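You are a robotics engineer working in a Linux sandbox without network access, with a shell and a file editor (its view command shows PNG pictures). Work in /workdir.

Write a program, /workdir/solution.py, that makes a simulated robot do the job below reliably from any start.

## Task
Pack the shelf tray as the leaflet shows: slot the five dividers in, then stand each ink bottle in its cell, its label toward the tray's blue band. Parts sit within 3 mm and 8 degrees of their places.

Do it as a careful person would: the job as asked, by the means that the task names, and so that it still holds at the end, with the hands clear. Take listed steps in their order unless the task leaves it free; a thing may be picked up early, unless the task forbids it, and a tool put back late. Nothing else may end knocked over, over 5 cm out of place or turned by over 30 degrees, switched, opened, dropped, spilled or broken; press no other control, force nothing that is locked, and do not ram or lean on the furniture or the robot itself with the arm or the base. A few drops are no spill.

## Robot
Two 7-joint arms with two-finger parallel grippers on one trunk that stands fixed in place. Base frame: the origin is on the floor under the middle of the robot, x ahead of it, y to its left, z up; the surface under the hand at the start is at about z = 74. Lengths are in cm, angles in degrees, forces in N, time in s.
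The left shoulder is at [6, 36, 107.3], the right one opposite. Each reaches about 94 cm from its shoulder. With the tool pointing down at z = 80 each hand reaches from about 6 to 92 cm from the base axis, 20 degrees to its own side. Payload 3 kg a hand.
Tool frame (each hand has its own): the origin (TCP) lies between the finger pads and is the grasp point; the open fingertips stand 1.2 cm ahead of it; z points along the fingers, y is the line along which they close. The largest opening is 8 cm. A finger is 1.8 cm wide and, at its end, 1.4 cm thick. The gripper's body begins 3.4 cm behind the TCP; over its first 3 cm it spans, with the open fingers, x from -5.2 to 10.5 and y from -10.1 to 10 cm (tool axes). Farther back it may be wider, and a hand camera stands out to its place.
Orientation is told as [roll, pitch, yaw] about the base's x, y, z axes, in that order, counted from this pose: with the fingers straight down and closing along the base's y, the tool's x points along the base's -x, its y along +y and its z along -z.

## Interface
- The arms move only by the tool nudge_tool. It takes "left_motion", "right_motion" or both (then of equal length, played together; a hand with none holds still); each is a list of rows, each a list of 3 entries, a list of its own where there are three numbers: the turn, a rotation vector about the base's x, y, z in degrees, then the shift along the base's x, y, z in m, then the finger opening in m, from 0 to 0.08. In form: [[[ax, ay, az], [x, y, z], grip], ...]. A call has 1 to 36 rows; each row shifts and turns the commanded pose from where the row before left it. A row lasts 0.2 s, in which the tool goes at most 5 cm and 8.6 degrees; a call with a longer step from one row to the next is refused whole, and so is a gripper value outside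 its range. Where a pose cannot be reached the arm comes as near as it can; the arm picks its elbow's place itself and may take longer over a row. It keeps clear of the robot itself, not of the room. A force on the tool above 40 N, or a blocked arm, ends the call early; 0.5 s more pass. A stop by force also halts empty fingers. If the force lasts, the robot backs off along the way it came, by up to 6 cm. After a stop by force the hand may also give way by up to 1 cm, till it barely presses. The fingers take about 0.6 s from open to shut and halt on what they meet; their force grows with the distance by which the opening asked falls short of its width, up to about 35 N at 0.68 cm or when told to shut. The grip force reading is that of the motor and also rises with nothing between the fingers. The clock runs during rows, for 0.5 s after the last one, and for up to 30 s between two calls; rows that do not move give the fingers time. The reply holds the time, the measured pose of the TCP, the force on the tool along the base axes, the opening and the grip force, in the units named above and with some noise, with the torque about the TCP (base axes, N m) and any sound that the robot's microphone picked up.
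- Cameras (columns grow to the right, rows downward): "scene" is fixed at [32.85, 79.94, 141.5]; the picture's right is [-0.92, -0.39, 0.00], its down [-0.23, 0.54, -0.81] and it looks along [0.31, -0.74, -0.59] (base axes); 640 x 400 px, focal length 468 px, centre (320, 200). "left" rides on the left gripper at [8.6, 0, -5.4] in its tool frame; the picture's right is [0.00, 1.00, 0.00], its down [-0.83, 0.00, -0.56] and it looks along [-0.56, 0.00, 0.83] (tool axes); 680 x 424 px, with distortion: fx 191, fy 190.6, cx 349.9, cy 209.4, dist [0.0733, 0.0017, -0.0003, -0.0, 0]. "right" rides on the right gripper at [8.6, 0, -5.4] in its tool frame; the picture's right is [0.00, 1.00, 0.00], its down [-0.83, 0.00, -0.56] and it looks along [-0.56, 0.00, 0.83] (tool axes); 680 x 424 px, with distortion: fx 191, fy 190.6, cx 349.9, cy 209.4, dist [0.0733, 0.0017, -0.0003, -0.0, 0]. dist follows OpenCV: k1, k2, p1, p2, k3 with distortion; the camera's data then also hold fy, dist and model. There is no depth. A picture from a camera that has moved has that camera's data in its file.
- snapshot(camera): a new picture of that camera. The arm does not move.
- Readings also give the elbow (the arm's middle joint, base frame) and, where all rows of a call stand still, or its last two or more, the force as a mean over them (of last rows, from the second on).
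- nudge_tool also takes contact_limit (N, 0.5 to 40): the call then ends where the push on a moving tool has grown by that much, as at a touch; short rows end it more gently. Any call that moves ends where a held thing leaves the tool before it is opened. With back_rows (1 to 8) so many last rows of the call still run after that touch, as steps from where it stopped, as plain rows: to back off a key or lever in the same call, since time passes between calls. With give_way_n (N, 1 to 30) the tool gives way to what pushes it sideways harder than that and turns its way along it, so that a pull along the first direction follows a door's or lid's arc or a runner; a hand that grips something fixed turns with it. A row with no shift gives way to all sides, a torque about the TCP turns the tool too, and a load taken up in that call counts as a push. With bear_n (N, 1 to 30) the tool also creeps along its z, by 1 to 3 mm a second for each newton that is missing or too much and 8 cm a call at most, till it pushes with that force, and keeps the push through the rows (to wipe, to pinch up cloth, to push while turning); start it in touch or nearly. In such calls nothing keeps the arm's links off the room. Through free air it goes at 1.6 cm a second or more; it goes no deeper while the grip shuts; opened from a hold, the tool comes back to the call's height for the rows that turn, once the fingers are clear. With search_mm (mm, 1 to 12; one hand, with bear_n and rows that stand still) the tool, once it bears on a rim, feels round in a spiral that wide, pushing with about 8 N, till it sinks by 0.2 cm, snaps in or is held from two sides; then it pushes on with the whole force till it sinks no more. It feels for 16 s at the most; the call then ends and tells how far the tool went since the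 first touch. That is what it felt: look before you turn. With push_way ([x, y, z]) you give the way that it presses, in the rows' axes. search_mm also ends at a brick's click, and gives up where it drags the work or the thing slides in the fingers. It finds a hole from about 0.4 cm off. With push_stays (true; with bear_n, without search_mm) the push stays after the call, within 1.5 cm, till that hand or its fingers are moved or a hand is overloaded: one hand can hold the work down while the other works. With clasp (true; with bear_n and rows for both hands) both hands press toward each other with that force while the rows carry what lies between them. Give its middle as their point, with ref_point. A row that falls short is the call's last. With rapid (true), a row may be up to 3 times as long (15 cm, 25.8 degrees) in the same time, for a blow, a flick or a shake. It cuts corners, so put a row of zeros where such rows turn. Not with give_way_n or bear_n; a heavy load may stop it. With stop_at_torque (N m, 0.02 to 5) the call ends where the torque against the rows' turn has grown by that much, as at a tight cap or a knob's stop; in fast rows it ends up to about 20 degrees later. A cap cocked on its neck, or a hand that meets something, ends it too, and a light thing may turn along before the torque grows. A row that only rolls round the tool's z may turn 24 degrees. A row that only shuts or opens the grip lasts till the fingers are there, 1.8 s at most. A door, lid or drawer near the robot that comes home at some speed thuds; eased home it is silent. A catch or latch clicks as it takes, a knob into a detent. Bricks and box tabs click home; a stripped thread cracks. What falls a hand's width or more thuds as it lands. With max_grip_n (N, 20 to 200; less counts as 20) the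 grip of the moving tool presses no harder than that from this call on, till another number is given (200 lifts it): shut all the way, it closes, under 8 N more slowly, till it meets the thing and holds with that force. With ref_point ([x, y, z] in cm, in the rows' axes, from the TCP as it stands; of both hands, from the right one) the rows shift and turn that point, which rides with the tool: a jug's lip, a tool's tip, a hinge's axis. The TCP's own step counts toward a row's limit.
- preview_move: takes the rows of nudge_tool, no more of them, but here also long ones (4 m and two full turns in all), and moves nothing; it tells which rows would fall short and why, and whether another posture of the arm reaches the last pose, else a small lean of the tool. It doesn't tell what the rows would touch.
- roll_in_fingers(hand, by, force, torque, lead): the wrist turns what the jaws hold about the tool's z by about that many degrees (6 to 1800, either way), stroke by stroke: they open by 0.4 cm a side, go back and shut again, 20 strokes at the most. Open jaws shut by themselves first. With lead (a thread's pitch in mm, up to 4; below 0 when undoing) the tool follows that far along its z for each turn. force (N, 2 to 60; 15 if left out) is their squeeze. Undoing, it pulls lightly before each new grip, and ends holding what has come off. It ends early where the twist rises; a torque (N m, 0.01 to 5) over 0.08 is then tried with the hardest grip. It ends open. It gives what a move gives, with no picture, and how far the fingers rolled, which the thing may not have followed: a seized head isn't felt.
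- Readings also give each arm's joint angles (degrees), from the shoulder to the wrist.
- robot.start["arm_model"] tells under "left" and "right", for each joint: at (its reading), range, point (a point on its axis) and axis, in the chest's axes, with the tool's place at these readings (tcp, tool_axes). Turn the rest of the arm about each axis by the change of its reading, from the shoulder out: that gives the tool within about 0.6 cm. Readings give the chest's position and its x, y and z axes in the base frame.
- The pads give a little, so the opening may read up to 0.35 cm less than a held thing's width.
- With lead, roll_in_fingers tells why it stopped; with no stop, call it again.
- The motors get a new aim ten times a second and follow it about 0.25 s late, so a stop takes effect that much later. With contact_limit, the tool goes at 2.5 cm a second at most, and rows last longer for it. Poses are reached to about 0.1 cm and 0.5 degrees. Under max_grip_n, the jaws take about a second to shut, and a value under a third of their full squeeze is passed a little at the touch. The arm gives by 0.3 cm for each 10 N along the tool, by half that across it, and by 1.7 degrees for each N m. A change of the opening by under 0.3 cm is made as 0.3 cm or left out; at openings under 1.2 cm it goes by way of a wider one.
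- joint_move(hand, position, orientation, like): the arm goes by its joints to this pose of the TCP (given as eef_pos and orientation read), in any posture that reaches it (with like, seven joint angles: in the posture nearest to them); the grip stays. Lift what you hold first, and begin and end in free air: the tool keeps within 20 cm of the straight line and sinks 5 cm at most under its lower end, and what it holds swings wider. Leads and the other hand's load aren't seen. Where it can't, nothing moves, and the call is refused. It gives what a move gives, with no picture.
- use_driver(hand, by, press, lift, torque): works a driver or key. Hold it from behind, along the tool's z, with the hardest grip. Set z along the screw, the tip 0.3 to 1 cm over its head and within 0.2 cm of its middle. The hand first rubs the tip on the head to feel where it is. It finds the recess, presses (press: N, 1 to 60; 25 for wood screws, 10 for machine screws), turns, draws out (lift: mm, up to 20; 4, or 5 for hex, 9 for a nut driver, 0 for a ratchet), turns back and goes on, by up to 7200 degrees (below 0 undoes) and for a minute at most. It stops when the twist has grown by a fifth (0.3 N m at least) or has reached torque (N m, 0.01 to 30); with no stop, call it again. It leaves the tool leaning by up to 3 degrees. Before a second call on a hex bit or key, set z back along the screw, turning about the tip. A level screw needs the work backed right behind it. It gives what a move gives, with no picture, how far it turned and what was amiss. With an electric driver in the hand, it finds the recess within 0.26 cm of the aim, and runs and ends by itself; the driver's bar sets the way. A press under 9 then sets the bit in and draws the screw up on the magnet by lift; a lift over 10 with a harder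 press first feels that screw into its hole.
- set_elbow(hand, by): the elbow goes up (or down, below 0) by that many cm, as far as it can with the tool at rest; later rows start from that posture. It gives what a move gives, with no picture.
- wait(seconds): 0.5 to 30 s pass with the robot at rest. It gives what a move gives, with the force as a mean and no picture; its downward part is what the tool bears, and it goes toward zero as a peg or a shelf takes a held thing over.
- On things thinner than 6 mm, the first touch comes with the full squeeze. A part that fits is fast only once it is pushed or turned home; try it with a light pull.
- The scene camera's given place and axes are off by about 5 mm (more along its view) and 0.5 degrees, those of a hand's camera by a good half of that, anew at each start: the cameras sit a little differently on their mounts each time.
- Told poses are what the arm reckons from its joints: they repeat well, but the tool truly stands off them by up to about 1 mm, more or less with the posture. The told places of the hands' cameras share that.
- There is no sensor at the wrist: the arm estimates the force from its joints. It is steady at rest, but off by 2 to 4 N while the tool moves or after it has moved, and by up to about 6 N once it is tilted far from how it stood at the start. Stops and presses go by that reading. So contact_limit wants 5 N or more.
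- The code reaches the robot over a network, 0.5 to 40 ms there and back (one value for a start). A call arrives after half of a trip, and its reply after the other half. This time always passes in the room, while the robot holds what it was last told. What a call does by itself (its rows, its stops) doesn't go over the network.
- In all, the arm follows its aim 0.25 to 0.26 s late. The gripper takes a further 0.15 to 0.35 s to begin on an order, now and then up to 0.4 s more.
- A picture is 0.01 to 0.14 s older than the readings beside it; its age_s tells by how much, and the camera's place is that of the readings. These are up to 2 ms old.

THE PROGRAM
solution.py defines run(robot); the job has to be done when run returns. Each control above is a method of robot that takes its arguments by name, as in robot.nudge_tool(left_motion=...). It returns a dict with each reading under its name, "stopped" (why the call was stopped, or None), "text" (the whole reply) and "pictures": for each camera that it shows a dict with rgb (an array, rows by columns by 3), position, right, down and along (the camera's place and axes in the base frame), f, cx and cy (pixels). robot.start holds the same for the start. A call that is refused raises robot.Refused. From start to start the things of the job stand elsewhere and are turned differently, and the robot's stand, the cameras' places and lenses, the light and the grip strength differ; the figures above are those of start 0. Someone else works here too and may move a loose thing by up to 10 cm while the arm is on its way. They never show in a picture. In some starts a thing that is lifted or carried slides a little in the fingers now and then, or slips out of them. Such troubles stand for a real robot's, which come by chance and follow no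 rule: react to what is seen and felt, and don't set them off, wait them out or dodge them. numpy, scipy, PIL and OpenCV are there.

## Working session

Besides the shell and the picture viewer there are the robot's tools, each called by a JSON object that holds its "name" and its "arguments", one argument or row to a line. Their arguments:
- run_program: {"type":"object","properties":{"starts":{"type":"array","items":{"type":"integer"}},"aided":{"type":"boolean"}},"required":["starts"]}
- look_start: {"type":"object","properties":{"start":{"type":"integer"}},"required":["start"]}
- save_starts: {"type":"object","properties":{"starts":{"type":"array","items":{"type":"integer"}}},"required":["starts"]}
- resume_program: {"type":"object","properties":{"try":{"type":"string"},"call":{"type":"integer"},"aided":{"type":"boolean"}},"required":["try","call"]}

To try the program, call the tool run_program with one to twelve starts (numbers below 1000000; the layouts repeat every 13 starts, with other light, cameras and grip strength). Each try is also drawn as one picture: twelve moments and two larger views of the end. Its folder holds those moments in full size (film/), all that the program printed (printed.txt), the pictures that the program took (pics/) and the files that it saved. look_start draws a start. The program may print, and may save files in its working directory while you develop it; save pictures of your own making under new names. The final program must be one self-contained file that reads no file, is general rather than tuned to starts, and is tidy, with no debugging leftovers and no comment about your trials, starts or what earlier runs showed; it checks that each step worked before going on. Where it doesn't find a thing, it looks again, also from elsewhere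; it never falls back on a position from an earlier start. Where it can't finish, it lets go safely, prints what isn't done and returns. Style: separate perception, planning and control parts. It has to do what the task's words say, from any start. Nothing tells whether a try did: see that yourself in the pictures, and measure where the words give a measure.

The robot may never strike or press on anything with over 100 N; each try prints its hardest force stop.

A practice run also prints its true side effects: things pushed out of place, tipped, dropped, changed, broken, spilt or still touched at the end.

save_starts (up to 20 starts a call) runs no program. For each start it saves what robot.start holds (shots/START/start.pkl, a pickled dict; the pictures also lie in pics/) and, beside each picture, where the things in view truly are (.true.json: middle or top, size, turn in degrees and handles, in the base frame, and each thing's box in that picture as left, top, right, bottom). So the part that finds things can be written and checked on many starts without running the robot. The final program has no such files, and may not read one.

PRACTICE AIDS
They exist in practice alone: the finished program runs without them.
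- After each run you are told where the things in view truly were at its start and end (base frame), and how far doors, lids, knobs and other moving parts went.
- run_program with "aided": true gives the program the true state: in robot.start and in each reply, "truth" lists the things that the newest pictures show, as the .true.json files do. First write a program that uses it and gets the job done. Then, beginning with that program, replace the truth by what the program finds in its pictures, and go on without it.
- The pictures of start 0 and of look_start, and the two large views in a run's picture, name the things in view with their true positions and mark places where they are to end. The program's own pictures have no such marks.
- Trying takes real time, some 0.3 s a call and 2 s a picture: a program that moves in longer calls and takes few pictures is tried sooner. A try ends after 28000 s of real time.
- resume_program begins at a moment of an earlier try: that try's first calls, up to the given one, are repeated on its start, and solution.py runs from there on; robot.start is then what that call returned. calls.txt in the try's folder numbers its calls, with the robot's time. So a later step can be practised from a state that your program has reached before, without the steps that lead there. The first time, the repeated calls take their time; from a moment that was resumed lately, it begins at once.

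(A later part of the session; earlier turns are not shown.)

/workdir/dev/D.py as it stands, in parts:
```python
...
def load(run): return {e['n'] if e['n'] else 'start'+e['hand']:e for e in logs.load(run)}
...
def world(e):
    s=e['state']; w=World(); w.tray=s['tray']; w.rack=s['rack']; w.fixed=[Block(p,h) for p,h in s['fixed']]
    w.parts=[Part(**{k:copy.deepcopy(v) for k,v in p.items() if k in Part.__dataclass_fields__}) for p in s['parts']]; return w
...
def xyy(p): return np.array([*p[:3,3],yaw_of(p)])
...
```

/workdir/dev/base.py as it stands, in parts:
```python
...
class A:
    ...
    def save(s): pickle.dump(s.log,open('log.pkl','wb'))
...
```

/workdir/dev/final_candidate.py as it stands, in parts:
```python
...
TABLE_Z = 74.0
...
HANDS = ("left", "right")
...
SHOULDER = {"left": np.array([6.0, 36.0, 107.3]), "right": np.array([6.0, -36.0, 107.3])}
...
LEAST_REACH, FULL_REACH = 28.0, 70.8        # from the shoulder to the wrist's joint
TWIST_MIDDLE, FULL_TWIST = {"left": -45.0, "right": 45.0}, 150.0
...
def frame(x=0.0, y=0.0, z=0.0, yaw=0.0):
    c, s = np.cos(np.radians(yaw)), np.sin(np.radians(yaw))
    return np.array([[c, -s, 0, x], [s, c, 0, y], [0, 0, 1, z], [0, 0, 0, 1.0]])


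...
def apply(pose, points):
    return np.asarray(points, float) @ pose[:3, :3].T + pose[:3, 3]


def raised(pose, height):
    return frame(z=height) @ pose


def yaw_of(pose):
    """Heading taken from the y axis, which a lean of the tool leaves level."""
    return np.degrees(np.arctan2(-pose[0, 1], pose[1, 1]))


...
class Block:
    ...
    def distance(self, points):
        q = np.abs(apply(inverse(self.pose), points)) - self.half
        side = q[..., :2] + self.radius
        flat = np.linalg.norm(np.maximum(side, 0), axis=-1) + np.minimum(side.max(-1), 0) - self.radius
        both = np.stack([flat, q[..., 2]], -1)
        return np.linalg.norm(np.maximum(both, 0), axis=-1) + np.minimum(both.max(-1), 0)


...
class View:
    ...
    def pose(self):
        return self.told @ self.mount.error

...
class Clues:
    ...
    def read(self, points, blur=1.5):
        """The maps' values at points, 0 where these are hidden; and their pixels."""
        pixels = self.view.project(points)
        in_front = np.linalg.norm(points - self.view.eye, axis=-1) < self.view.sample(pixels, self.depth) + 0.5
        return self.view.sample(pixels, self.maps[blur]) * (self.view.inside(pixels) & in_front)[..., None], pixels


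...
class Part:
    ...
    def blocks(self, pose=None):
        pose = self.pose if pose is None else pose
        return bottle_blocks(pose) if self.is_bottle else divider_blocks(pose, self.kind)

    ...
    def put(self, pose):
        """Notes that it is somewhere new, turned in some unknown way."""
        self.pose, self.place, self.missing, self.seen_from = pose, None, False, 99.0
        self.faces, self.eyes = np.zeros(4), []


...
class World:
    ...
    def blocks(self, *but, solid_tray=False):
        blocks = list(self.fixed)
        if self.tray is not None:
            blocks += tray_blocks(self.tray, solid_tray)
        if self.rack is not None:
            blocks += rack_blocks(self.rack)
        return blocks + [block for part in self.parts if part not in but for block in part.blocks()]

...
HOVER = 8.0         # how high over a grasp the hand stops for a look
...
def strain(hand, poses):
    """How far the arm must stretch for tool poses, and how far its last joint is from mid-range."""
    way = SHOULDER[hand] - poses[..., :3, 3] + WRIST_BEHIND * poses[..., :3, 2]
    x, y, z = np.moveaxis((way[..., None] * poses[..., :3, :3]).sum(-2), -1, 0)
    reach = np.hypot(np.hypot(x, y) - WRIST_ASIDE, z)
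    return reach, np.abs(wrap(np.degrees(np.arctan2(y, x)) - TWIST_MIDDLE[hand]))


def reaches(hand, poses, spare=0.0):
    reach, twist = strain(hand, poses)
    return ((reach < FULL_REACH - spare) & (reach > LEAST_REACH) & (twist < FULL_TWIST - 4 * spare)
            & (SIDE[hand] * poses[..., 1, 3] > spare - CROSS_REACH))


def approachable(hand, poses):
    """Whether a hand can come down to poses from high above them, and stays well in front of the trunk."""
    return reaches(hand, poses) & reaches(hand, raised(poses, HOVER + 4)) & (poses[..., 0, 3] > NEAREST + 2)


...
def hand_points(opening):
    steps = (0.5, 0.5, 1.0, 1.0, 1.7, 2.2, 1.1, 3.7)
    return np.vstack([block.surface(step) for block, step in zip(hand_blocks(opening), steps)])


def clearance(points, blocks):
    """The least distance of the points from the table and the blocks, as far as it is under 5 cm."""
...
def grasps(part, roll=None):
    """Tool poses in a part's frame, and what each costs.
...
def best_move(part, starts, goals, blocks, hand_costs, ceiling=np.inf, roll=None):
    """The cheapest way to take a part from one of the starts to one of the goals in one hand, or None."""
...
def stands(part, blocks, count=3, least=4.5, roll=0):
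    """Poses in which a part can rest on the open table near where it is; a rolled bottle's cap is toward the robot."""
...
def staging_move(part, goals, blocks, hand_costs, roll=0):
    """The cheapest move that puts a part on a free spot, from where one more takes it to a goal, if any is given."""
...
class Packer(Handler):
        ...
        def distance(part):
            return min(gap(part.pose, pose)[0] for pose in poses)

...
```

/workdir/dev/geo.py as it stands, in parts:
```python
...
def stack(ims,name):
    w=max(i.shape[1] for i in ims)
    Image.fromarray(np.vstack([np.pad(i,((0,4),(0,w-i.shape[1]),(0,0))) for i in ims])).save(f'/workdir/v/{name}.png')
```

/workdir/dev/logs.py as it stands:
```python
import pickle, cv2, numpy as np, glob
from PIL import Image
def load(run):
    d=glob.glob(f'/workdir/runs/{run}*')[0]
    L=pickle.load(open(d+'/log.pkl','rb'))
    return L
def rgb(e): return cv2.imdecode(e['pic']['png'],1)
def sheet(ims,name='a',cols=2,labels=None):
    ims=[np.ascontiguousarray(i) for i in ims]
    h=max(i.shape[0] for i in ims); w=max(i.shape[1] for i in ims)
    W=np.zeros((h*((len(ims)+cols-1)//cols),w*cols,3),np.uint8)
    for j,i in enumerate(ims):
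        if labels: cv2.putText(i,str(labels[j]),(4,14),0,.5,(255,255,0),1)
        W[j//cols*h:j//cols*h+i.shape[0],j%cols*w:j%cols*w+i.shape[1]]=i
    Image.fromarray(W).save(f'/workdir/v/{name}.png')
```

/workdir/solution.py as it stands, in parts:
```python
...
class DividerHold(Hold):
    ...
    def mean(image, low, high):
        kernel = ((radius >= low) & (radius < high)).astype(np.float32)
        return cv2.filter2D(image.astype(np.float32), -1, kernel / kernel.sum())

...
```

```bash
cd /workdir && sed -n 878,902p solution.py; sed -n 2089,2350p solution.py; cat dev/D.py | head -60; cat dev/ed.py; cat mk.sh
```

```text
def leaflet_blocks(views, tray):
    across = np.linspace(-1, 1, 60) * (LEAFLET_HALF - 0.5)
    beside = grid((-LEAFLET_HALF - 1, LEAFLET_HALF + 1), np.linspace(0, 2, 10))
    paper = table_map(views, 0, paperness) * (map_distance(Block(tray, (*TRAY_HALF, 1))) > 4)
    pose, score = best_places(paper, grid(across, (0.4, 0.8, 1.5, 3)),
                              np.vstack([grid(across, (-0.4, -0.8, -1.5)), beside]), np.arange(-130, -49, 2), 1)[0]
    slab = pose @ rigid([0, 0, 0], turn([-LEAFLET_LEAN, 0, 0])) @ frame(0, 4, LEAFLET_LENGTH / 2)
    return [Block(slab, (LEAFLET_HALF + 1, 4, LEAFLET_LENGTH / 2))] if score > 0.3 else []


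def carton_blocks(brown, rack):
    """Large brown things other than the rack."""
    places = grid(MAP_X, MAP_Y, [TABLE_Z])
    away = map_distance(Block(rack @ frame(*RACK_MIDDLE), (*RACK_HALF, 1))) > 10
    labels, count = ndimage.label(ndimage.binary_opening((cv2.blur(brown, (17, 17)) > 0.5) & away, np.ones((17, 17))))
    blocks = []
    for k in range(1, count + 1):
        middle, size, angle = cv2.minAreaRect(places[labels.ravel() == k, :2].astype(np.float32))
        blocks.append(Block(frame(*middle, TABLE_Z + 6, angle), (size[0] / 2 + 1, size[1] / 2 + 1, 6)))
    return blocks


# ======================================================================================
# Perception: a part that has fallen, in whatever pose
# ======================================================================================
class GiveUp(Exception):
    """There is no way to do a step."""


class Scout:
    """Moves the empty hands about, one at a time, and finds out where things are."""

    def __init__(self, robot):
        self.robot = robot
        self.arms = {hand: Arm(robot, hand) for hand in HANDS}
        self.arm = self.arms["left"]
        self.world = World()

    def other(self, arm):
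        return self.arms["right" if arm.hand == "left" else "left"]

    def obstacles(self, arm, *but):
        """Everything that an arm has to keep clear of, the other hand included."""
        other = Block(frame(*self.other(arm).pose[:2, 3], TABLE_Z + 30), (12, 12, 30), 6)
        return self.world.blocks(*but, solid_tray=True) + [other]

    def hand_costs(self):
        return {hand: 0.6 * (hand != self.arm.hand) for hand in HANDS}

    def use(self, hand):
        """Makes a hand the working one, after parking the other."""
        arm = self.arms[hand]
        if gap(self.other(arm).pose, PARKED[self.other(arm).hand])[0] > 2:
            self.fly(self.other(arm), PARKED[self.other(arm).hand])
        self.arm = arm
        return arm

    def fly(self, arm, pose, floor=BOTTLE_HEIGHT + 2):
        """Takes an empty hand to a pose, above the bottles all the way; by way of a fresh posture if need be."""
        relief = Relief(self.obstacles(arm), floor, 2.5, 2.0)
        for afresh in (False, True) if abs(arm.joints[2]) < 80 else (True,):
            if afresh:
                arm.unwind()
            found = route(arm.hand, arm.aim, pose, hand_points(arm.grip), relief, 0.35, 0.0)
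            if found:
                with contextlib.suppress(FellShort):
                    arm.glide(*legs(arm.aim, found[0], pose), step=4.7)
                    arm.raise_elbow()
                    return
        raise Setback(f"there is no way for the {arm.hand} hand")

    def look(self):
        """A picture from the working hand, with the world brought up to date from it."""
        view = self.arm.picture()
        self.world.track_tray(view)
        self.world.track_bottles(view)
        return view

    def go_to_see(self, target, distances, merit, floor=BOTTLE_HEIGHT + 2, least=-np.inf):
        """Takes a camera to where it looks at a point and merit(eye) is high; tells whether there is such a place."""
        options = []
        for hand, arm in self.arms.items():
            for pose in viewpoints(hand, target, distances, self.world.blocks(), floor):
                travel = np.dot(gap(arm.pose, pose), (0.002, 0.0004)) + 0.15 * (arm is not self.arm)
                gain = merit(apply(pose, CAMERA_MOUNT[:3, 3]))
                if gain > least:
                    options.append((gain - travel - 0.05 * effort(hand, pose), hand, pose))
        if options:
            _, hand, pose = max(options, key=lambda option: option[0])
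            self.fly(self.use(hand), pose, floor)
        return bool(options)

    def views_round(self, target, count, distances=(20, 26), floor=BOTTLE_HEIGHT + 2):
        """Pictures of a point from as different sides as there are, one after another."""
        ways = []

        def merit(eye):
            way = (eye - target) / np.linalg.norm(eye - target)
            return min([np.linalg.norm(way - other) for other in ways], default=1.0) - 2 * abs(way[2] - 0.85)

        for _ in range(count):
            if not self.go_to_see(target, distances, merit, floor):
                return
            view = self.look()
            ways.append((view.eye - target) / np.linalg.norm(view.eye - target))
            yield view

    def sweep(self):
        """Pictures of the whole table."""
        views = []
        for hand in sorted(HANDS, key=lambda hand: hand != self.arm.hand):
            for pose in SURVEY[hand]:
                self.fly(self.use(hand), pose, floor=20)
                views.append(self.arm.picture())
        return views

    def tray_views(self, hand, tray):
        """Three close pictures of the tray, with the hand turned between them."""
        way = np.append(tray[:2, 3] - SHOULDER[hand][:2], 0)
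        views, points = [], hand_points(8)
        for yaw in (-85, 0, 85):
            pose = tool_frame(tray[:3, 3] + [0, 0, 14.5], np.degrees(np.arctan2(way[1], way[0])) + yaw)
            while strain(hand, pose)[0] > FULL_REACH - 1 or clearance(apply(pose, points), self.world.fixed) < 3:
                pose[:3, 3] -= way / np.linalg.norm(way)
            self.fly(self.use(hand), pose)
            views.append(self.arm.picture())
        return views

    def survey(self):
        """Finds the tray, sets the cameras right by it, and finds everything else."""
        world = self.world
        views = [View(self.robot.start["pictures"][hand], arm.mount, arm.opening) for hand, arm in self.arms.items()]
        self.fly(self.arms["right"], PARKED["right"], floor=20)
        for _ in range(4):
            views += self.sweep()
            if self.find_tray(views):
                break
            views = []
        else:
            raise GiveUp("the tray was not found")
        world.fixed = leaflet_blocks(views, world.tray)
        self.find_rack(views)
        for view in views:
            world.track_bottles(view)
        for part in world.parts:
            part.faces = np.zeros(4)
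            for view in views if part.is_bottle else ():
                if bottle_filling(view, part.kind, part.pose, world.screens(part))[1] > 0.6:
                    world.weigh_label(part, view)
        self.find_band(views)

    def find_tray(self, views):
        """Finds the tray but for a half turn, and each camera's mount. Adds its pictures to the views."""
        guesses = tray_guesses(views)
        for guess in guesses:
            self.world.fixed = leaflet_blocks(views, guess)
            tray = self.calibrate_at(self.arm.hand, guess, views)
            if tray is not None:
                tray = self.calibrate_at(self.other(self.arm).hand, tray, views)
                if tray is not None:
                    self.world.move_tray(tray)
                return tray is not None
        return False

    def calibrate_at(self, hand, guess, views):
        """Sets a hand's camera right by the tray, and returns the tray's pose; None if it isn't near the guess."""
        close = self.tray_views(hand, guess)
        fit = calibrate(close, fit_tray(close, [guess, *tray_guesses(close)]).pose, rim_strips())
        shares = [fit_strips([view], fit.pose, rim_strips(), (), (0.3,)).share for view in close]
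        if fit.share < 0.4 or min(shares) <= 0.3:
            self.arm.mount.error = np.eye(4)
            return None
        views += close
        return fit.pose

    def find_rack(self, views):
        world = self.world
        brown = table_map(views, RACK_THICKNESS, brownness)
        for guess in rack_guesses(brown):
            close = []
            for view in self.views_round(guess[:3, 3] + [0, 0, 4], 3, (17, 20)):
                close.append(view)
                fit = fit_rack(close, guess)
                if fit.share > 0.65 and fit.count >= 16:
                    world.rack = fit.pose
                    world.fixed += carton_blocks(brown, fit.pose)
                    for k, slot in enumerate(RACK_SLOTS):
                        world.parts.append(Part("short" if k else "long", fit.pose @ slot))
                    return
        raise GiveUp("the dividers were not found")

    def find_band(self, views):
        """Turns the tray's frame so that the blue band is on its -y wall."""
        world = self.world
        screens = [block for part in world.parts for block in part.blocks()]
        likely = -1 if sum(band_evidence(view, world.tray, screens) for view in views) > 0 else 1
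        evidence = 0.0
        for side in (likely, -likely, likely, -likely):
            if abs(evidence) > 0.3:
                break
            self.go_to_see(world.tray[:3, 3], (22, 27), lambda eye: side * apply(inverse(world.tray), eye)[1] / 20)
            view = self.look()
            if self.refind_tray():
                evidence += band_evidence(view, world.tray, screens)
        if abs(evidence) < 0.15:
            raise GiveUp("the tray's blue band was not found")
        world.move_tray(world.tray @ frame(yaw=180 * (evidence < 0)))

    def refind_tray(self, pictures=None):
        """Looks in one picture after another for the tray, if it has moved; tells whether its place is known."""
        world, views = self.world, []
        if not world.tray_missing:
            return True
        for view in pictures or self.views_round(world.tray[:3, 3], 4, (26, 30), floor=13):
            views.append(view)
            if not world.tray_missing:
                break
            fit = fit_tray(views, [world.tray] + [turned_like(pose, world.tray) for pose in tray_guesses(views)])
            if fit.share > 0.5 and fit.count >= 8:
                world.move_tray(fit.pose)
                break
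        return not world.tray_missing

    def look_everywhere(self):
        views = self.sweep()
        for view in views:
            self.world.track_bottles(view)
        return views

    def read_label(self, part):
        """Looks at a bottle from further sides until it is known where its label is."""
        world = self.world

        def merit(eye):
            gain = 0.0
            for k in np.flatnonzero(part.faces > -LABEL_SURE):
                face = part.pose @ frame(yaw=90 * k)
                middle = apply(face, [[0, -BOTTLE_HALF, 3.3]])
                slant = -face[:3, 1] @ (eye - middle[0]) / np.linalg.norm(eye - middle)
                gain += ramp(slant, 0.25, 0.6) * all(block.entry(eye, middle)[0] >= 1 for block in world.screens(part))
            return gain * all(np.linalg.norm(eye - other) > 5 for other in part.eyes)

        while not part.is_labelled and len(part.eyes) < 4:
            if not self.go_to_see(apply(part.pose, [0, 0, 4]), (18, 24), merit, least=0.2):
                return
            eye = self.look().eye
            part.eyes.append(eye)
            if part.missing:
                raise Setback(f"the {part.name} is not where it was")

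    def search_round(self, part, spot):
        """Looks for a missing part from several sides of a spot. Returns further spots that seem worth a look."""
        world, views = self.world, []
        distances, floor = ((22, 26), 13) if part.is_bottle else ((18, 22), 11)
        for view in self.views_round(spot, 4, distances, floor):
            if not part.missing:
                return []
            views.append(view)
        if not views or not self.refind_tray():
            return []
        world.track_rack(views)
        clues = world.clues(part, views)
        found = world.find_bottle(part, clues) if part.is_bottle else world.find_divider(part, clues, spot)
        return [] if found else world.leads(part, clues, 1)

    def locate(self, part):
        """Looks for a missing part round the place where it was last, then all over the table."""
        for spot in self.search_round(part, np.append(part.middle[:2], TABLE_Z + 2.5)):
            self.search_round(part, spot)
        if part.missing:
            for spot in self.world.leads(part, self.world.clues(part, self.look_everywhere()), 3):
                if part.missing:
                    self.search_round(part, spot)
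        if part.missing:
            part.failures += 1
            raise Setback(f"the {part.name} was not found")


# ======================================================================================
# The job: picking and placing
# ======================================================================================

HEADROOM = 1.8      # under a carried part: more than it can slide down in the fingers
OVER_RIM = TRAY_HEIGHT - TRAY_FLOOR + HEADROOM
STEPS_PER_PLACE = 8
MOST_FAILURES = 4
MOST_SETBACKS = 30
import glob,sys,pickle,os
sys.path.insert(0,'/workdir/dev')
exec(''.join(open(f).read() for f in sorted(glob.glob('/workdir/src/[0-9]*.py'))))
import logs
np.set_printoptions(suppress=True,linewidth=200,precision=2)
def load(run): return {e['n'] if e['n'] else 'start'+e['hand']:e for e in logs.load(run)}
def view(e,L=None):
    m=Mount()
    if e['state']: m.error=e['state']['mounts'][e['hand']]
    if L is not None: m.error=L[-1]['state']['mounts'][e['hand']]
    return View(dict(e['pic'],rgb=logs.rgb(e)),m,e['opening'])
def world(e):
    s=e['state']; w=World(); w.tray=s['tray']; w.rack=s['rack']; w.fixed=[Block(p,h) for p,h in s['fixed']]
    w.parts=[Part(**{k:copy.deepcopy(v) for k,v in p.items() if k in Part.__dataclass_fields__}) for p in s['parts']]; return w
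def tframe(t): return frame(t['centre'][0],t['centre'][1],t['foot_top_z'][0],t['yaw'])
def tget(e,n): return [t for t in e['truth'] or [] if n in t['name']]
def show(v): return np.clip(v.rgb*170,0,255).astype(np.uint8)
def xyy(p): return np.array([*p[:3,3],yaw_of(p)])
def crop(v,center,half_cm,marks=None,pose=None,out=340,pts=None):
    c=v.project(np.array(center)[None])[0]; r=half_cm*v.focal[0]/np.linalg.norm(v.eye-center)*1.15; k=out/2/r
    A=np.array([[k,0,out/2-k*c[0]],[0,k,out/2-k*c[1]]]); im=cv2.warpAffine(show(v),A,(out,out),flags=cv2.INTER_CUBIC)
    def dot(p,col):
        for q in p: cv2.circle(im,tuple(((q*k+A[:,2])*16).astype(int)),24,col,-1,cv2.LINE_AA,4)
    if marks is not None: dot(marks.pixels,(255,255,0)); dot(v.project(apply(pose,marks.points)),(0,255,255))
    if pts is not None: dot(v.project(pts),(255,255,255))
    return im
def short(t): return t.replace('work>','').replace('fill>advance>','').replace('views_round>','').replace('go_to_see>','')
def tilt_of(pose):
    return np.degrees(np.arccos(np.clip(pose[2, 2], -1, 1)))


def sub(p,old,new,n=1):
    p='/workdir/src/'+p; s=open(p).read(); assert old in s,(p,old); open(p,'w').write(s.replace(old,new,n))
def cut(p,a,b):
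    """removes and returns the text from a up to b"""
    p='/workdir/src/'+p; s=open(p).read(); i=s.index(a); j=s.index(b,i) if b else len(s); open(p,'w').write(s[:i]+s[j:]); return s[i:j]
def swap(p,a,b,new):
    p='/workdir/src/'+p; s=open(p).read(); i=s.index(a); j=s.index(b,i) if b else len(s); open(p,'w').write(s[:i]+new+s[j:])
#!/bin/bash
cd /workdir; cat src/[0-9]*.py "$@" > solution.py; python -c "import ast;ast.parse(open('solution.py').read())"; wc -l solution.py
```

```bash
cd /workdir && python - <<'E'
from PIL import Image, ImageDraw
d='runs/035_start211/pics/'
names=['246_left','251_left','255_left','417_left']
W=Image.new('RGB',(680*2,424*2))
for i,n in enumerate(names):
    im=Image.open(d+n+'.png').convert('RGB'); ImageDraw.Draw(im).text((5,5),n,fill=(255,255,0))
    W.paste(im,((i%2)*680,(i//2)*424))
W.save('/tmp/m211.png')
E
grep -n "LEAFLET_" solution.py | head -3; ls -d runs/*start198 runs/*start3 runs/*start16 runs/*start185 runs/*start172 2>/dev/null; ls runs/031_start185; cat dev/logs.py; ls shots | tr '\n' ' '
```

```text
753:LEAFLET_HALF, LEAFLET_LEAN, LEAFLET_LENGTH = 21.2, 20.0, 30.0
879:    across = np.linspace(-1, 1, 60) * (LEAFLET_HALF - 0.5)
880:    beside = grid((-LEAFLET_HALF - 1, LEAFLET_HALF + 1), np.linspace(0, 2, 10))
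runs/006_start3
runs/009_start3
runs/010_start16
runs/015_start3
runs/019_start3
runs/029_start172
runs/030_start3
runs/031_start185
runs/033_start198
calls.txt
film
film.png
log.pkl
pics
printed.txt
solution.py
import pickle, cv2, numpy as np, glob
from PIL import Image
def load(run):
    d=glob.glob(f'/workdir/runs/{run}*')[0]
    L=pickle.load(open(d+'/log.pkl','rb'))
    return L
def rgb(e): return cv2.imdecode(e['pic']['png'],1)
def sheet(ims,name='a',cols=2,labels=None):
    ims=[np.ascontiguousarray(i) for i in ims]
    h=max(i.shape[0] for i in ims); w=max(i.shape[1] for i in ims)
    W=np.zeros((h*((len(ims)+cols-1)//cols),w*cols,3),np.uint8)
    for j,i in enumerate(ims):
        if labels: cv2.putText(i,str(labels[j]),(4,14),0,.5,(255,255,0),1)
        W[j//cols*h:j//cols*h+i.shape[0],j%cols*w:j%cols*w+i.shape[1]]=i
    Image.fromarray(W).save(f'/workdir/v/{name}.png')
0 1 10 11 12 2 3 4 5 6 7 8 9 
```

View /tmp/m211.png

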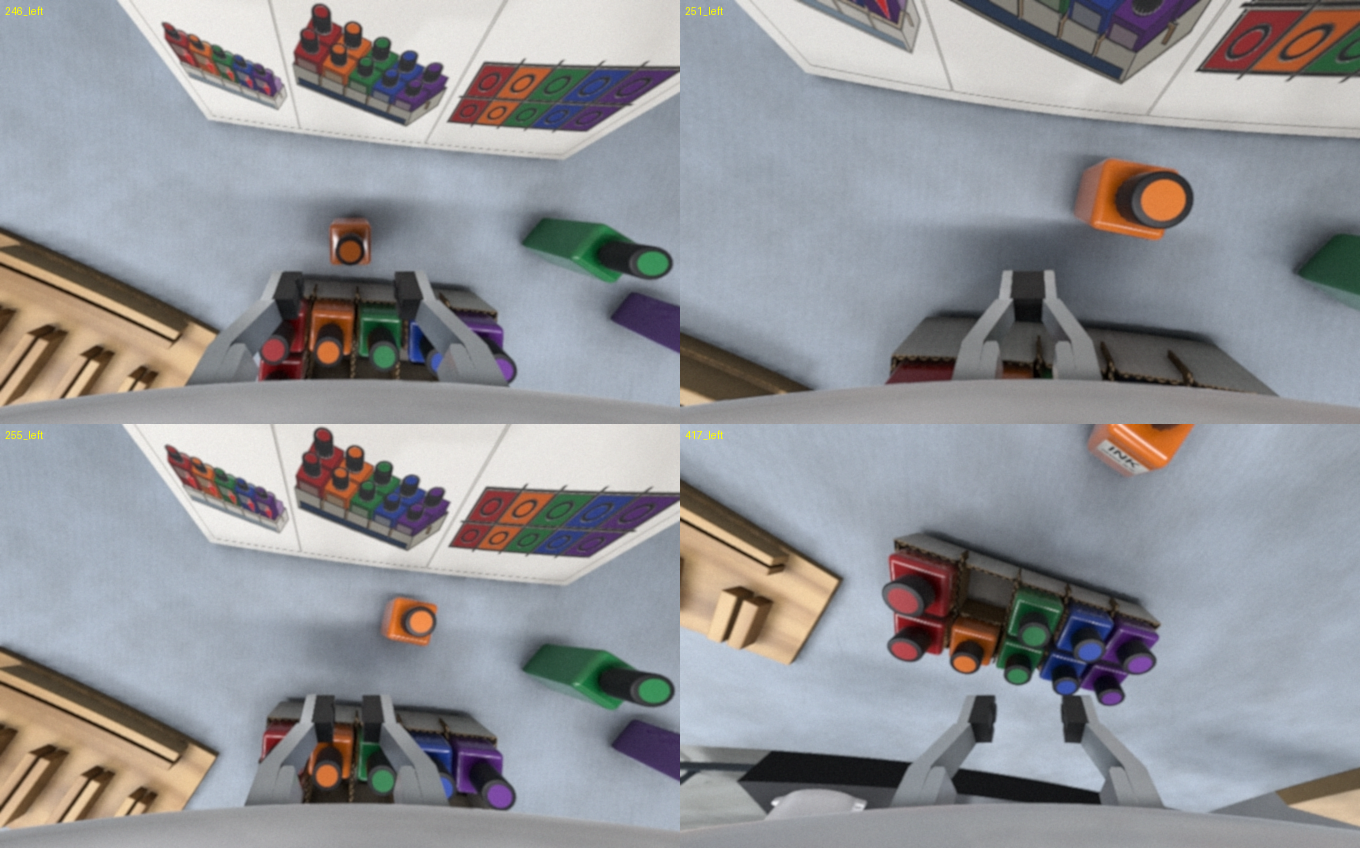

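```bash
cd /workdir && cat > dev/r211.py <<'E'
exec(open('/workdir/dev/D.py').read())
L=logs.load('031_start185')
w=world(L[-1])
print(xyy(w.tray), [(xyy(b.pose),b.half) for b in w.fixed])
o=[p for p in w.parts if p.kind=='orange' and p.place[1,3]>0][0]
place=o.place; o.put(frame(92.9,3.1,TABLE_Z,-95)); o.faces=np.array([1,-1,-1,-1.]); o.tried=[]
poses,costs=grasps(o); ends=o.pose@poses; blocks=w.blocks(o)
pts=hand_points(5.0)
for hand in HANDS:
    r,t=strain(hand,ends); r2,_=strain(hand,raised(ends,HOVER+4))
    print(hand,'reach ok',reaches(hand,ends).sum(),'approachable',approachable(hand,ends).sum())
    for k in np.argsort(r)[:400]:
        if r[k]<FULL_REACH+1 and t[k]<FULL_TWIST:
            c=clearance(apply(ends[k],pts),blocks)
            if c>0: print('  tilt %.0f yaw %.0f reach %.1f above %.1f twist %.0f clear %.2f usable %s'%(np.degrees(np.arccos(-ends[k][2,2])),yaw_of(ends[k]),r[k],r2[k],t[k],c,ends[k][2,2]<-0.25), 'fixed %.2f'%clearance(apply(ends[k],pts),w.fixed))
hc={h:0 for h in HANDS}
print(best_move(o,[o.pose],[w.tray@place],blocks,hc), staging_move(o,[w.tray@place],blocks,hc), staging_move(o,[],blocks,hc))
E
python dev/r211.py | cut -c1-220 | head -90
```

```text
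[ 75.83   4.95  74.   -88.59] [(array([108.39,   6.  ,  86.73, -90.  ]), (22.2, 4, 15.0)), (array([106.75, -54.88,  80.  ,  90.  ]), (5.625, 4.0, 6))]
left reach ok 0 approachable 0
right reach ok 0 approachable 0
None None None
```

```bash
cd /workdir && cat > dev/mv.py <<'E'
exec(open('/workdir/dev/D.py').read())
def h(p): return min(np.linalg.norm(p[:2]-SHOULDER[s][:2]) for s in HANDS)
n=0
for d in sorted(glob.glob('/workdir/runs/0[12]*')+glob.glob('/workdir/runs/031*')):
    if not os.path.exists(d+'/log.pkl'): continue
    try: L=pickle.load(open(d+'/log.pkl','rb'))
    except Exception as e: continue
    S=[e for e in L if e.get('state') and e['state'].get('parts')]
    if not S or int(d.split('start')[1])<100: continue
    n+=1
    last={}; touched=set(); tray=None
    for e in S:
        for i,p in enumerate(e['state']['parts']):
            if p['held'] or p['place'] is not None: touched.add(i)
            if i in touched or p['missing']: continue
            q=p['pose'][:3,3]
            if i in last and np.linalg.norm(q-last[i])>2.5 and e['n']>30:
                print(os.path.basename(d),e['n'],p['kind'],last[i][:2],'->',q[:2],'d %.1f  h %.1f -> %.1f'%(np.linalg.norm(q-last[i]),h(last[i]),h(q)))
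            last[i]=q
        t=e['state']['tray']
        if t is not None:
            if tray is not None and np.linalg.norm(t[:2,3]-tray)>2.5 and 'slide' not in e['tag']: print(os.path.basename(d),e['n'],'tray',tray,t[:2,3])
            tray=t[:2,3]
print(n)
E
timeout 570 python dev/mv.py; for s in 213 219 207; do echo == $s; cat runs/035_start$s/printed.txt; done
```

```text
016_start104 136 blue [ 79.52 -22.91] -> [ 83.79 -25.7 ] d 5.1  h 74.7 -> 78.5
016_start105 122 blue [ 78.07 -10.06] -> [71.33 -7.52] d 7.2  h 76.6 -> 71.3
017_start106 130 orange [ 82.42 -10.89] -> [ 67.5  -27.02] d 22.0  h 80.4 -> 62.2
017_start109 46 purple [ 81.16 -24.88] -> [ 77.54 -19.  ] d 6.9  h 76.0 -> 73.5
017_start109 53 purple [ 77.54 -19.  ] -> [ 81.04 -24.88] d 6.8  h 73.5 -> 75.9
017_start112 123 orange [80.32  5.25] -> [79.92 -0.87] d 6.1  h 80.4 -> 81.8
017_start117 120 orange [75.89  9.62] -> [ 60.92 -24.74] d 37.5  h 74.7 -> 56.1
022_start119 129 orange [ 82.51 -10.96] -> [ 67.48 -27.06] d 22.0  h 80.5 -> 62.1
023_start153 239 purple [ 57.85 -10.08] -> [64.46 -8.09] d 6.9  h 58.0 -> 64.8
025_start179 205 orange [ 83.52 -16.09] -> [ 78.93 -13.27] d 5.4  h 80.0 -> 76.4
026_start130 51 red [ 62.27 -16.18] -> [61.91 -9.56] d 6.6  h 59.7 -> 61.8
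026_start130 53 red [61.91 -9.56] -> [ 62.23 -16.35] d 6.8  h 61.8 -> 59.6
026_start132 225 green [ 82.69 -22.06] -> [ 84.24 -12.13] d 10.1  h 77.9 -> 81.8
026_start133 220 purple [ 81.67 -25.6 ] -> [ 74.82 -23.98] d 7.0  h 76.4 -> 69.9
027_start147 162 purple [60.83 -6.99] -> [58.57 -1.34] d 6.1  h 62.0 -> 63.0
027_start147 181 purple [58.57 -1.34] -> [60.84 -7.07] d 6.2  h 63.0 -> 62.0
027_start148 39 orange [ 60.41 -11.83] -> [ 83.77 -18.57] d 24.3  h 59.5 -> 79.7
027_start148 54 orange [ 83.77 -18.57] -> [ 60.47 -11.8 ] d 24.3  h 79.7 -> 59.6
027_start151 35 red [74.18 22.36] -> [ 71.67 -18.94] d 41.4  h 69.5 -> 67.9
028_start156 79 orange [75.85  9.64] -> [68.6   8.69] d 7.3  h 74.7 -> 68.3
028_start156 94 orange [68.6   8.69] -> [75.78  9.61] d 7.2  h 68.3 -> 74.6
028_start156 94 orange [ 60.81 -24.8 ] -> [75.78  9.61] d 37.5  h 55.9 -> 74.6
028_start156 111 orange [75.78  9.61] -> [ 60.93 -24.7 ] d 37.4  h 74.6 -> 56.1
028_start156 111 orange [75.78  9.61] -> [ 60.93 -24.7 ] d 37.4  h 74.6 -> 56.1
028_start156 119 orange [ 60.87 -24.62] -> [75.71  9.71] d 37.4  h 56.0 -> 74.5
028_start160 179 purple [ 81.34 -13.8 ] -> [82.38 -8.42] d 5.5  h 78.5 -> 81.2
028_start162 57 blue [ 57.5  -13.97] -> [ 62.51 -18.17] d 6.5  h 56.0 -> 59.3
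029_start169 129 red [ 75.16 -21.4 ] -> [ 70.17 -22.93] d 5.2  h 70.7 -> 65.5
029_start171 253 orange [ 82.85 -11.04] -> [79.28 -2.72] d 9.1  h 80.8 -> 80.5
029_start175 264 purple [71.34 12.13] -> [75.45 21.21] d 10.0  h 69.6 -> 71.0
031_start186 121 red [81.16 -5.75] -> [88.48  0.85] d 9.9  h 81.0 -> 89.7
96
== 213
Setback: the short divider has slid too far in the fingers.
Setback: the short divider has slid too far in the fingers.
The tray is packed.
== 219
Setback: the orange bottle did not go in.
Setback: the orange bottle is not where it was.
Setback: the purple bottle slipped out of the fingers.
The tray is packed.
== 207
Setback: the fingers did not get the blue bottle.
The tray is packed.
```

```bash
cd /workdir && cat > dev/mc.py <<'E'
exec(open('/workdir/dev/D.py').read())
import json
B=[]
for s in range(13):
    T=json.load(open(sorted(glob.glob(f'/workdir/shots/{s}/pics/*scene.true.json'))[0]))
    T=T if isinstance(T,list) else T.get('things',T)
    B+=[t['centre'][:2] for t in T if 'bottle' in t['name']]
B=np.array(B); print(len(B))
rng=np.random.default_rng(0); a=rng.uniform(0,2*np.pi,(len(B),4000)); r=rng.uniform(5,10,a.shape)
P=B[:,None]+np.stack([r*np.cos(a),r*np.sin(a)],-1)
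H=np.min([np.linalg.norm(P-SHOULDER[s][:2],axis=-1) for s in HANDS],0)
print(np.sort(np.min([np.linalg.norm(B-SHOULDER[s][:2],axis=-1) for s in HANDS],0))[-15:])
for t in (88,89,89.5,90.5,91.5,92.5,93.5,95): print(t,(H>t).mean())
E
python dev/mc.py; grep -n "FULL_REACH" solution.py; cat dev/f_reach.py | head -40; python - <<'E'
import pickle
s=pickle.load(open('/workdir/shots/3/start.pkl','rb'))
import pprint; pprint.pprint(s['arm_model']['left'],width=200)
E
```

```text
130
[80.85 81.07 81.56 81.69 84.23 84.68 84.94 85.55 85.57 85.79 85.81 85.83 86.92 87.48 87.54]
88 0.04318846153846154
89 0.0345
89.5 0.03071346153846154
90.5 0.023834615384615385
91.5 0.017646153846153846
92.5 0.012111538461538462
93.5 0.0073
95 0.002353846153846154
48:LEAST_REACH, FULL_REACH = 28.0, 70.8        # from the shoulder to the wrist's joint
1525:    return ((reach < FULL_REACH - spare) & (reach > LEAST_REACH) & (twist < FULL_TWIST - 4 * spare)
1616:        limit = max(FULL_REACH, *reach[0, [0, -1]]) + 0.1, max(FULL_TWIST, *twist[0, [0, -1]]) + 1
2186:            while strain(hand, pose)[0] > FULL_REACH - 1 or clearance(apply(pose, points), self.world.fixed) < 3:
FULL_REACH = 70.0
{'at': [21.13, 0.54, 5.94, 123.28, -0.07, 56.17, 27.1],
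 'axis': [[0.0, 0.0, -1.0], [0.3605, 0.9327, 0.0], [-0.0087, 0.0034, -1.0], [0.4552, 0.8904, -0.001], [-0.7395, 0.3787, 0.5565], [0.4558, 0.8901, 0.0001], [-0.0002, 0.0, 1.0]],
 'point': [[6.0, 36.0, 0.0], [6.0, 36.0, 0.0], [6.28, 35.89, 31.6], [13.62, 32.14, 31.52], [46.11, 15.51, 17.0], [46.11, 15.51, 17.0], [53.94, 11.5, 6.31]],
 'range': [[-164.0, 164.0], [-99.0, 99.0], [-164.0, 164.0], [6.0, 174.0], [-164.0, 164.0], [-33.0, 179.0], [-209.0, 119.0]],
 'slides': [False, False, False, False, False, False, False],
 'tcp': [53.95, 11.5, -3.69],
 'tool_axes': [[-1.0, 0.0003, -0.0002], [0.0003, 1.0, 0.0], [0.0002, 0.0, -1.0]]}
```

```bash
cd /workdir && nproc && cat > dev/mc2.py <<'E'
exec(open('/workdir/dev/D.py').read())
from multiprocessing import Pool
RUNS=sorted(glob.glob('/workdir/runs/031_*'))+['/workdir/runs/029_start181']
def h(p): return min(np.linalg.norm(p[:2]-SHOULDER[s][:2]) for s in HANDS)
def job(d):
    L=pickle.load(open(d+'/log.pkl','rb'))
    e=next(e for e in L if e.get('state') and sum(p['place'] is not None for p in e['state']['parts'])==5)
    w=world(e); rng=np.random.default_rng(1); out=[]; hc={k:0 for k in HANDS}
    for part in [p for p in w.parts if p.is_bottle]:
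        home=part.pose; blocks=w.blocks(part)
        for _ in range(14):
            a,r=rng.uniform(0,2*np.pi),rng.uniform(5,10)
            pose=frame(home[0,3]+r*np.cos(a),home[1,3]+r*np.sin(a),TABLE_Z,rng.uniform(0,360))
            if min(b.distance(apply(pose,[[0,0,0.5],[0,0,3]])).min() for b in w.blocks(part,solid_tray=True))<3.2: continue
            part.pose=pose; part.tried=[]
            spots=stands(part,blocks)
            ok=best_move(part,[pose],spots,blocks,hc) is not None
            free=ok or best_move(part,[pose],spots,w.blocks(*[p for p in w.parts if p.is_bottle]),hc) is not None
            bare=free or best_move(part,[pose],spots,[],hc) is not None
            out.append((os.path.basename(d),*pose[:2,3],h(pose[:3,3]),ok,free,bare))
        part.pose=home
    return out
if __name__=='__main__':
    with Pool(4) as p: R=sum(p.map(job,RUNS),[])
    print(len(R),'ok',np.mean([r[4] for r in R]),'free',np.mean([r[5] for r in R]),'bare',np.mean([r[6] for r in R]))
    for r in sorted(R,key=lambda r:r[3]):
        if not r[4]: print(r[0],'%.1f %.1f h %.1f'%r[1:4],r[4:])
    print('farthest ok',sorted(r[3] for r in R if r[4])[-5:])
E
OMP_NUM_THREADS=1 timeout 570 python dev/mc2.py
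```

```text
2
1302 ok 0.9754224270353302 free 0.9761904761904762 bare 0.9761904761904762
031_start183 32.0 -18.5 h 31.3 (False, False, False)
031_start191 95.4 -30.2 h 89.6 (False, True, True)
031_start184 95.6 -29.1 h 89.8 (False, False, False)
031_start191 95.2 -25.5 h 89.9 (False, False, False)
031_start184 95.8 -29.7 h 90.1 (False, False, False)
031_start183 96.2 -39.2 h 90.2 (False, False, False)
031_start185 93.0 10.6 h 90.7 (False, False, False)
031_start186 89.9 -1.3 h 90.8 (False, False, False)
031_start191 96.8 -32.3 h 90.9 (False, False, False)
031_start185 93.2 10.1 h 90.9 (False, False, False)
031_start185 94.2 -12.9 h 91.2 (False, False, False)
031_start191 97.2 -32.8 h 91.3 (False, False, False)
031_start191 96.6 -24.7 h 91.3 (False, False, False)
031_start185 94.5 -13.4 h 91.4 (False, False, False)
031_start184 97.2 -28.8 h 91.5 (False, False, False)
031_start191 97.3 -28.6 h 91.6 (False, False, False)
031_start184 97.9 -32.7 h 91.9 (False, False, False)
031_start184 97.2 -23.7 h 92.0 (False, False, False)
031_start191 97.9 -29.8 h 92.1 (False, False, False)
031_start187 98.1 -32.3 h 92.2 (False, False, False)
031_start190 96.9 -19.3 h 92.4 (False, False, False)
031_start184 98.5 -33.9 h 92.5 (False, False, False)
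031_start185 95.9 -12.6 h 92.9 (False, False, False)
031_start185 96.1 13.3 h 92.9 (False, False, False)
031_start190 98.4 -21.8 h 93.5 (False, False, False)
031_start185 92.8 0.9 h 93.7 (False, False, False)
029_start181 98.3 -19.8 h 93.7 (False, False, False)
031_start185 95.8 -7.4 h 94.3 (False, False, False)
031_start183 100.3 -33.0 h 94.3 (False, False, False)
031_start185 96.0 6.3 h 94.8 (False, False, False)
029_start181 99.8 -22.4 h 94.8 (False, False, False)
031_start183 101.8 -35.5 h 95.8 (False, False, False)
farthest ok [np.float64(89.3273320049117), np.float64(89.39370372405361), np.float64(89.48056391404143), np.float64(89.52160518187405), np.float64(89.63027387079518)]
```

```bash
cd /workdir && for s in 219 213; do echo == $s; python - <<E
import json,glob,os
for f in sorted(glob.glob('runs/035_start$s/pics/*.json')):
    if 'true' in f: continue
    j=json.load(open(f)); 
    if 'position' in j: print(os.path.basename(f)[:5], ','.join(str(round(x)) for x in j['position']), end=' | ')
E
echo; done
```

```text
== 219
000_l 41,18,114 | 000_r 41,-30,107 | 000_s 21,93,166 | 003_l 40,18,105 | 006_l 69,14,103 | 008_l 61,36,102 | 012_r 37,-28,105 | 014_r 63,-52,103 | 016_r 66,-18,103 | 019_r 51,8,103 | 021_r 59,15,94 | 024_r 58,3,94 | 027_r 70,1,94 | 031_l 68,17,94 | 034_l 57,12,94 | 036_l 61,1,94 | 039_l 61,28,95 | 042_l 77,41,92 | 046_r 69,-13,90 | 050_l 80,40,92 | 055_l 80,40,84 | 058_l 56,8,89 | 060_l 56,8,90 | 067_l 56,12,92 | 069_l 54,9,95 | 071_l 61,48,92 | 076_l 61,48,84 | 079_l 57,19,89 | 085_l 61,19,91 | 087_l 59,43,92 | 092_l 59,43,84 | 094_l 62,20,89 | 100_l 66,20,91 | 102_l 56,38,92 | 107_l 56,38,84 | 109_l 67,20,89 | 111_l 67,20,90 | 117_l 71,20,91 | 119_l 58,31,92 | 124_l 58,31,84 | 126_l 73,15,89 | 132_l 76,15,91 | 134_l 67,20,95 | 137_l 57,-8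,95 | 142_l 57,-9,87 | 144_l 55,20,92 | 146_l 55,20,94 | 152_l 54,20,95 | 156_l 27,-2,92 | 159_l 64,12,92 | 163_l 32,0,88 | 166_l 59,10,88 | 169_l 38,9,95 | 173_l 38,9,87 | 176_l 69,13,92 | 181_l 69,13,92 | 185_l 69,13,92 | 189_l 69,14,92 | 194_l 69,13,92 | 198_l 69,13,93 | 203_l 58,-2,89 | 209_l 58,-2,95 | 211_l 58,-2,95 | 214_l 57,9,95 | 216_l 33,5,95 | 219_l 43,17,95 | 222_r 48,-9,98 | 225_r 67,-18,90 | 229_r 68,-18,98 | 232_r 84,-21,89 | 235_r 42,-6,95 | 239_r 42,-6,87 | 241_r 52,11,93 | 246_r 52,11,95 | 249_r 59,-37,95 | 253_r 58,-37,87 | 255_r 57,11,93 | 260_r 57,11,95 | 263_r 83,-38,88 | 266_l 68,0,95 | 270_l 68,0,87 | 272_l 62,11,92 | 278_l 62,11,95 | 281_r 59,-36,92 | 285_r 59,-35,84 | 288_r 67,6,90 | 293_r 67,6,92 | 295_r 58,5,96 | 297_r 76,15,95 | 300_r 60,21,95 | 304_r 69,-10,92 | 306_r 64,-24,95 | 310_r 64,-24,87 | 312_r 56,-3,93 | 317_r 56,-3,95 | 319_r 76,-20,95 | 324_r 76,-20,87 | 326_r 52,6,93 | 331_r 52,6,95 | 336_l 91,12,98 | 340_l 90,13,90 | 342_l 61,11,95 | 344_l 61,11,97 | 349_l 61,11,98 | 354_r 83,-33,93 | 358_r 83,-33,85 | 360_r 62,11,91 | 365_r 62,11,94 | 367_r 77,-15,93 | 371_r 76,-15,85 | 374_r 57,-10,87 | 379_r 56,-10,93 | 383_l 57,-10,95 | 387_l 57,-10,87 | 392_l 59,-7,96 | 394_l 51,2,92 | 398_r 81,-23,92 | 402_l 59,-6,95 | 406_l 59,-6,87 | 408_l 79,15,92 | 413_l 80,15,95 | 416_l 71,19,95 | 418_l 57,2,95 | 420_l 56,-8,92 | 
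== 213
000_l 52,14,113 | 000_r 53,-29,104 | 000_s 25,67,152 | 003_l 40,18,105 | 006_l 69,14,103 | 008_l 61,36,102 | 012_r 37,-28,105 | 014_r 63,-52,103 | 017_r 67,-18,103 | 019_r 51,8,103 | 022_r 70,7,94 | 024_r 67,-4,94 | 027_r 78,-8,94 | 031_l 78,8,94 | 034_l 68,4,94 | 036_l 71,-7,94 | 039_l 69,25,94 | 042_l 85,38,92 | 045_l 71,22,90 | 047_l 87,45,92 | 052_l 87,45,84 | 055_l 62,-1,89 | 061_l 61,2,91 | 063_l 61,0,98 | 066_l 66,4,91 | 074_l 64,4,91 | 076_l 64,42,88 | 081_l 64,42,80 | 084_l 80,12,86 | 090_l 76,12,88 | 092_l 65,37,92 | 097_l 65,37,84 | 099_l 75,11,89 | 105_l 71,10,91 | 107_l 64,31,92 | 112_l 64,31,84 | 114_l 70,10,89 | 120_l 73,11,91 | 122_l 61,26,85 | 127_l 61,26,77 | 129_l 65,13,82 | 131_l 65,13,83 | 137_l 65,13,82 | 139_l 65,13,84 | 145_l 65,13,82 | 147_l 65,13,84 | 153_l 65,12,82 | 155_l 65,12,83 | 157_l 60,28,78 | 159_l 60,28,79 | 167_l 60,28,86 | 171_l 59,23,92 | 173_l 54,3,95 | 177_l 72,10,95 | 179_l 69,22,95 | 182_l 60,29,86 | 186_l 60,29,78 | 188_l 65,9,84 | 190_l 60,24,80 | 198_l 60,24,86 | 200_l 59,23,92 | 202_l 54,3,95 | 205_l 72,10,95 | 207_l 69,22,95 | 211_l 60,24,86 | 215_l 60,24,78 | 217_l 65,13,84 | 219_l 65,13,85 | 225_l 69,12,86 | 227_l 72,10,96 | 231_r 80,-45,92 | 236_r 80,-45,84 | 238_r 74,-3,89 | 243_r 74,-3,92 | 245_r 61,-21,93 | 250_r 60,-21,85 | 252_r 69,-3,91 | 257_r 69,-3,94 | 259_r 49,-43,92 | 263_r 41,-31,95 | 267_r 41,-31,87 | 269_r 82,-2,93 | 274_r 82,-2,95 | 277_r 81,-26,92 | 279_r 48,-6,95 | 283_r 48,-6,87 | 285_r 60,-4,93 | 290_r 60,-4,95 | 294_r 66,-51,92 | 296_r 76,-32,95 | 300_r 76,-32,87 | 302_r 55,-4,93 | 307_r 55,-4,95 | 309_r 60,-3,98 | 313_r 84,-7,95 | 316_l 70,19,92 | 320_r 82,-31,90 | 324_r 82,-32,82 | 326_r 64,-33,84 | 332_r 64,-33,90 | 334_r 77,-49,92 | 337_r 67,-23,90 | 341_r 67,-23,82 | 343_r 73,2,88 | 345_r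 73,2,89 | 351_r 73,2,90 | 354_r 83,-21,93 | 358_r 83,-21,85 | 360_r 69,2,91 | 366_r 69,2,94 | 369_r 44,-17,95 | 373_r 44,-17,87 | 375_r 74,-6,93 | 380_r 74,-6,95 | 382_r 78,-52,95 | 386_r 79,-52,87 | 389_r 69,-7,93 | 394_r 69,-7,95 | 397_r 42,-39,95 | 401_r 42,-38,87 | 404_r 72,2,93 | 409_r 72,2,95 | 412_r 75,-10,96 | 416_l 70,19,92 | 
```

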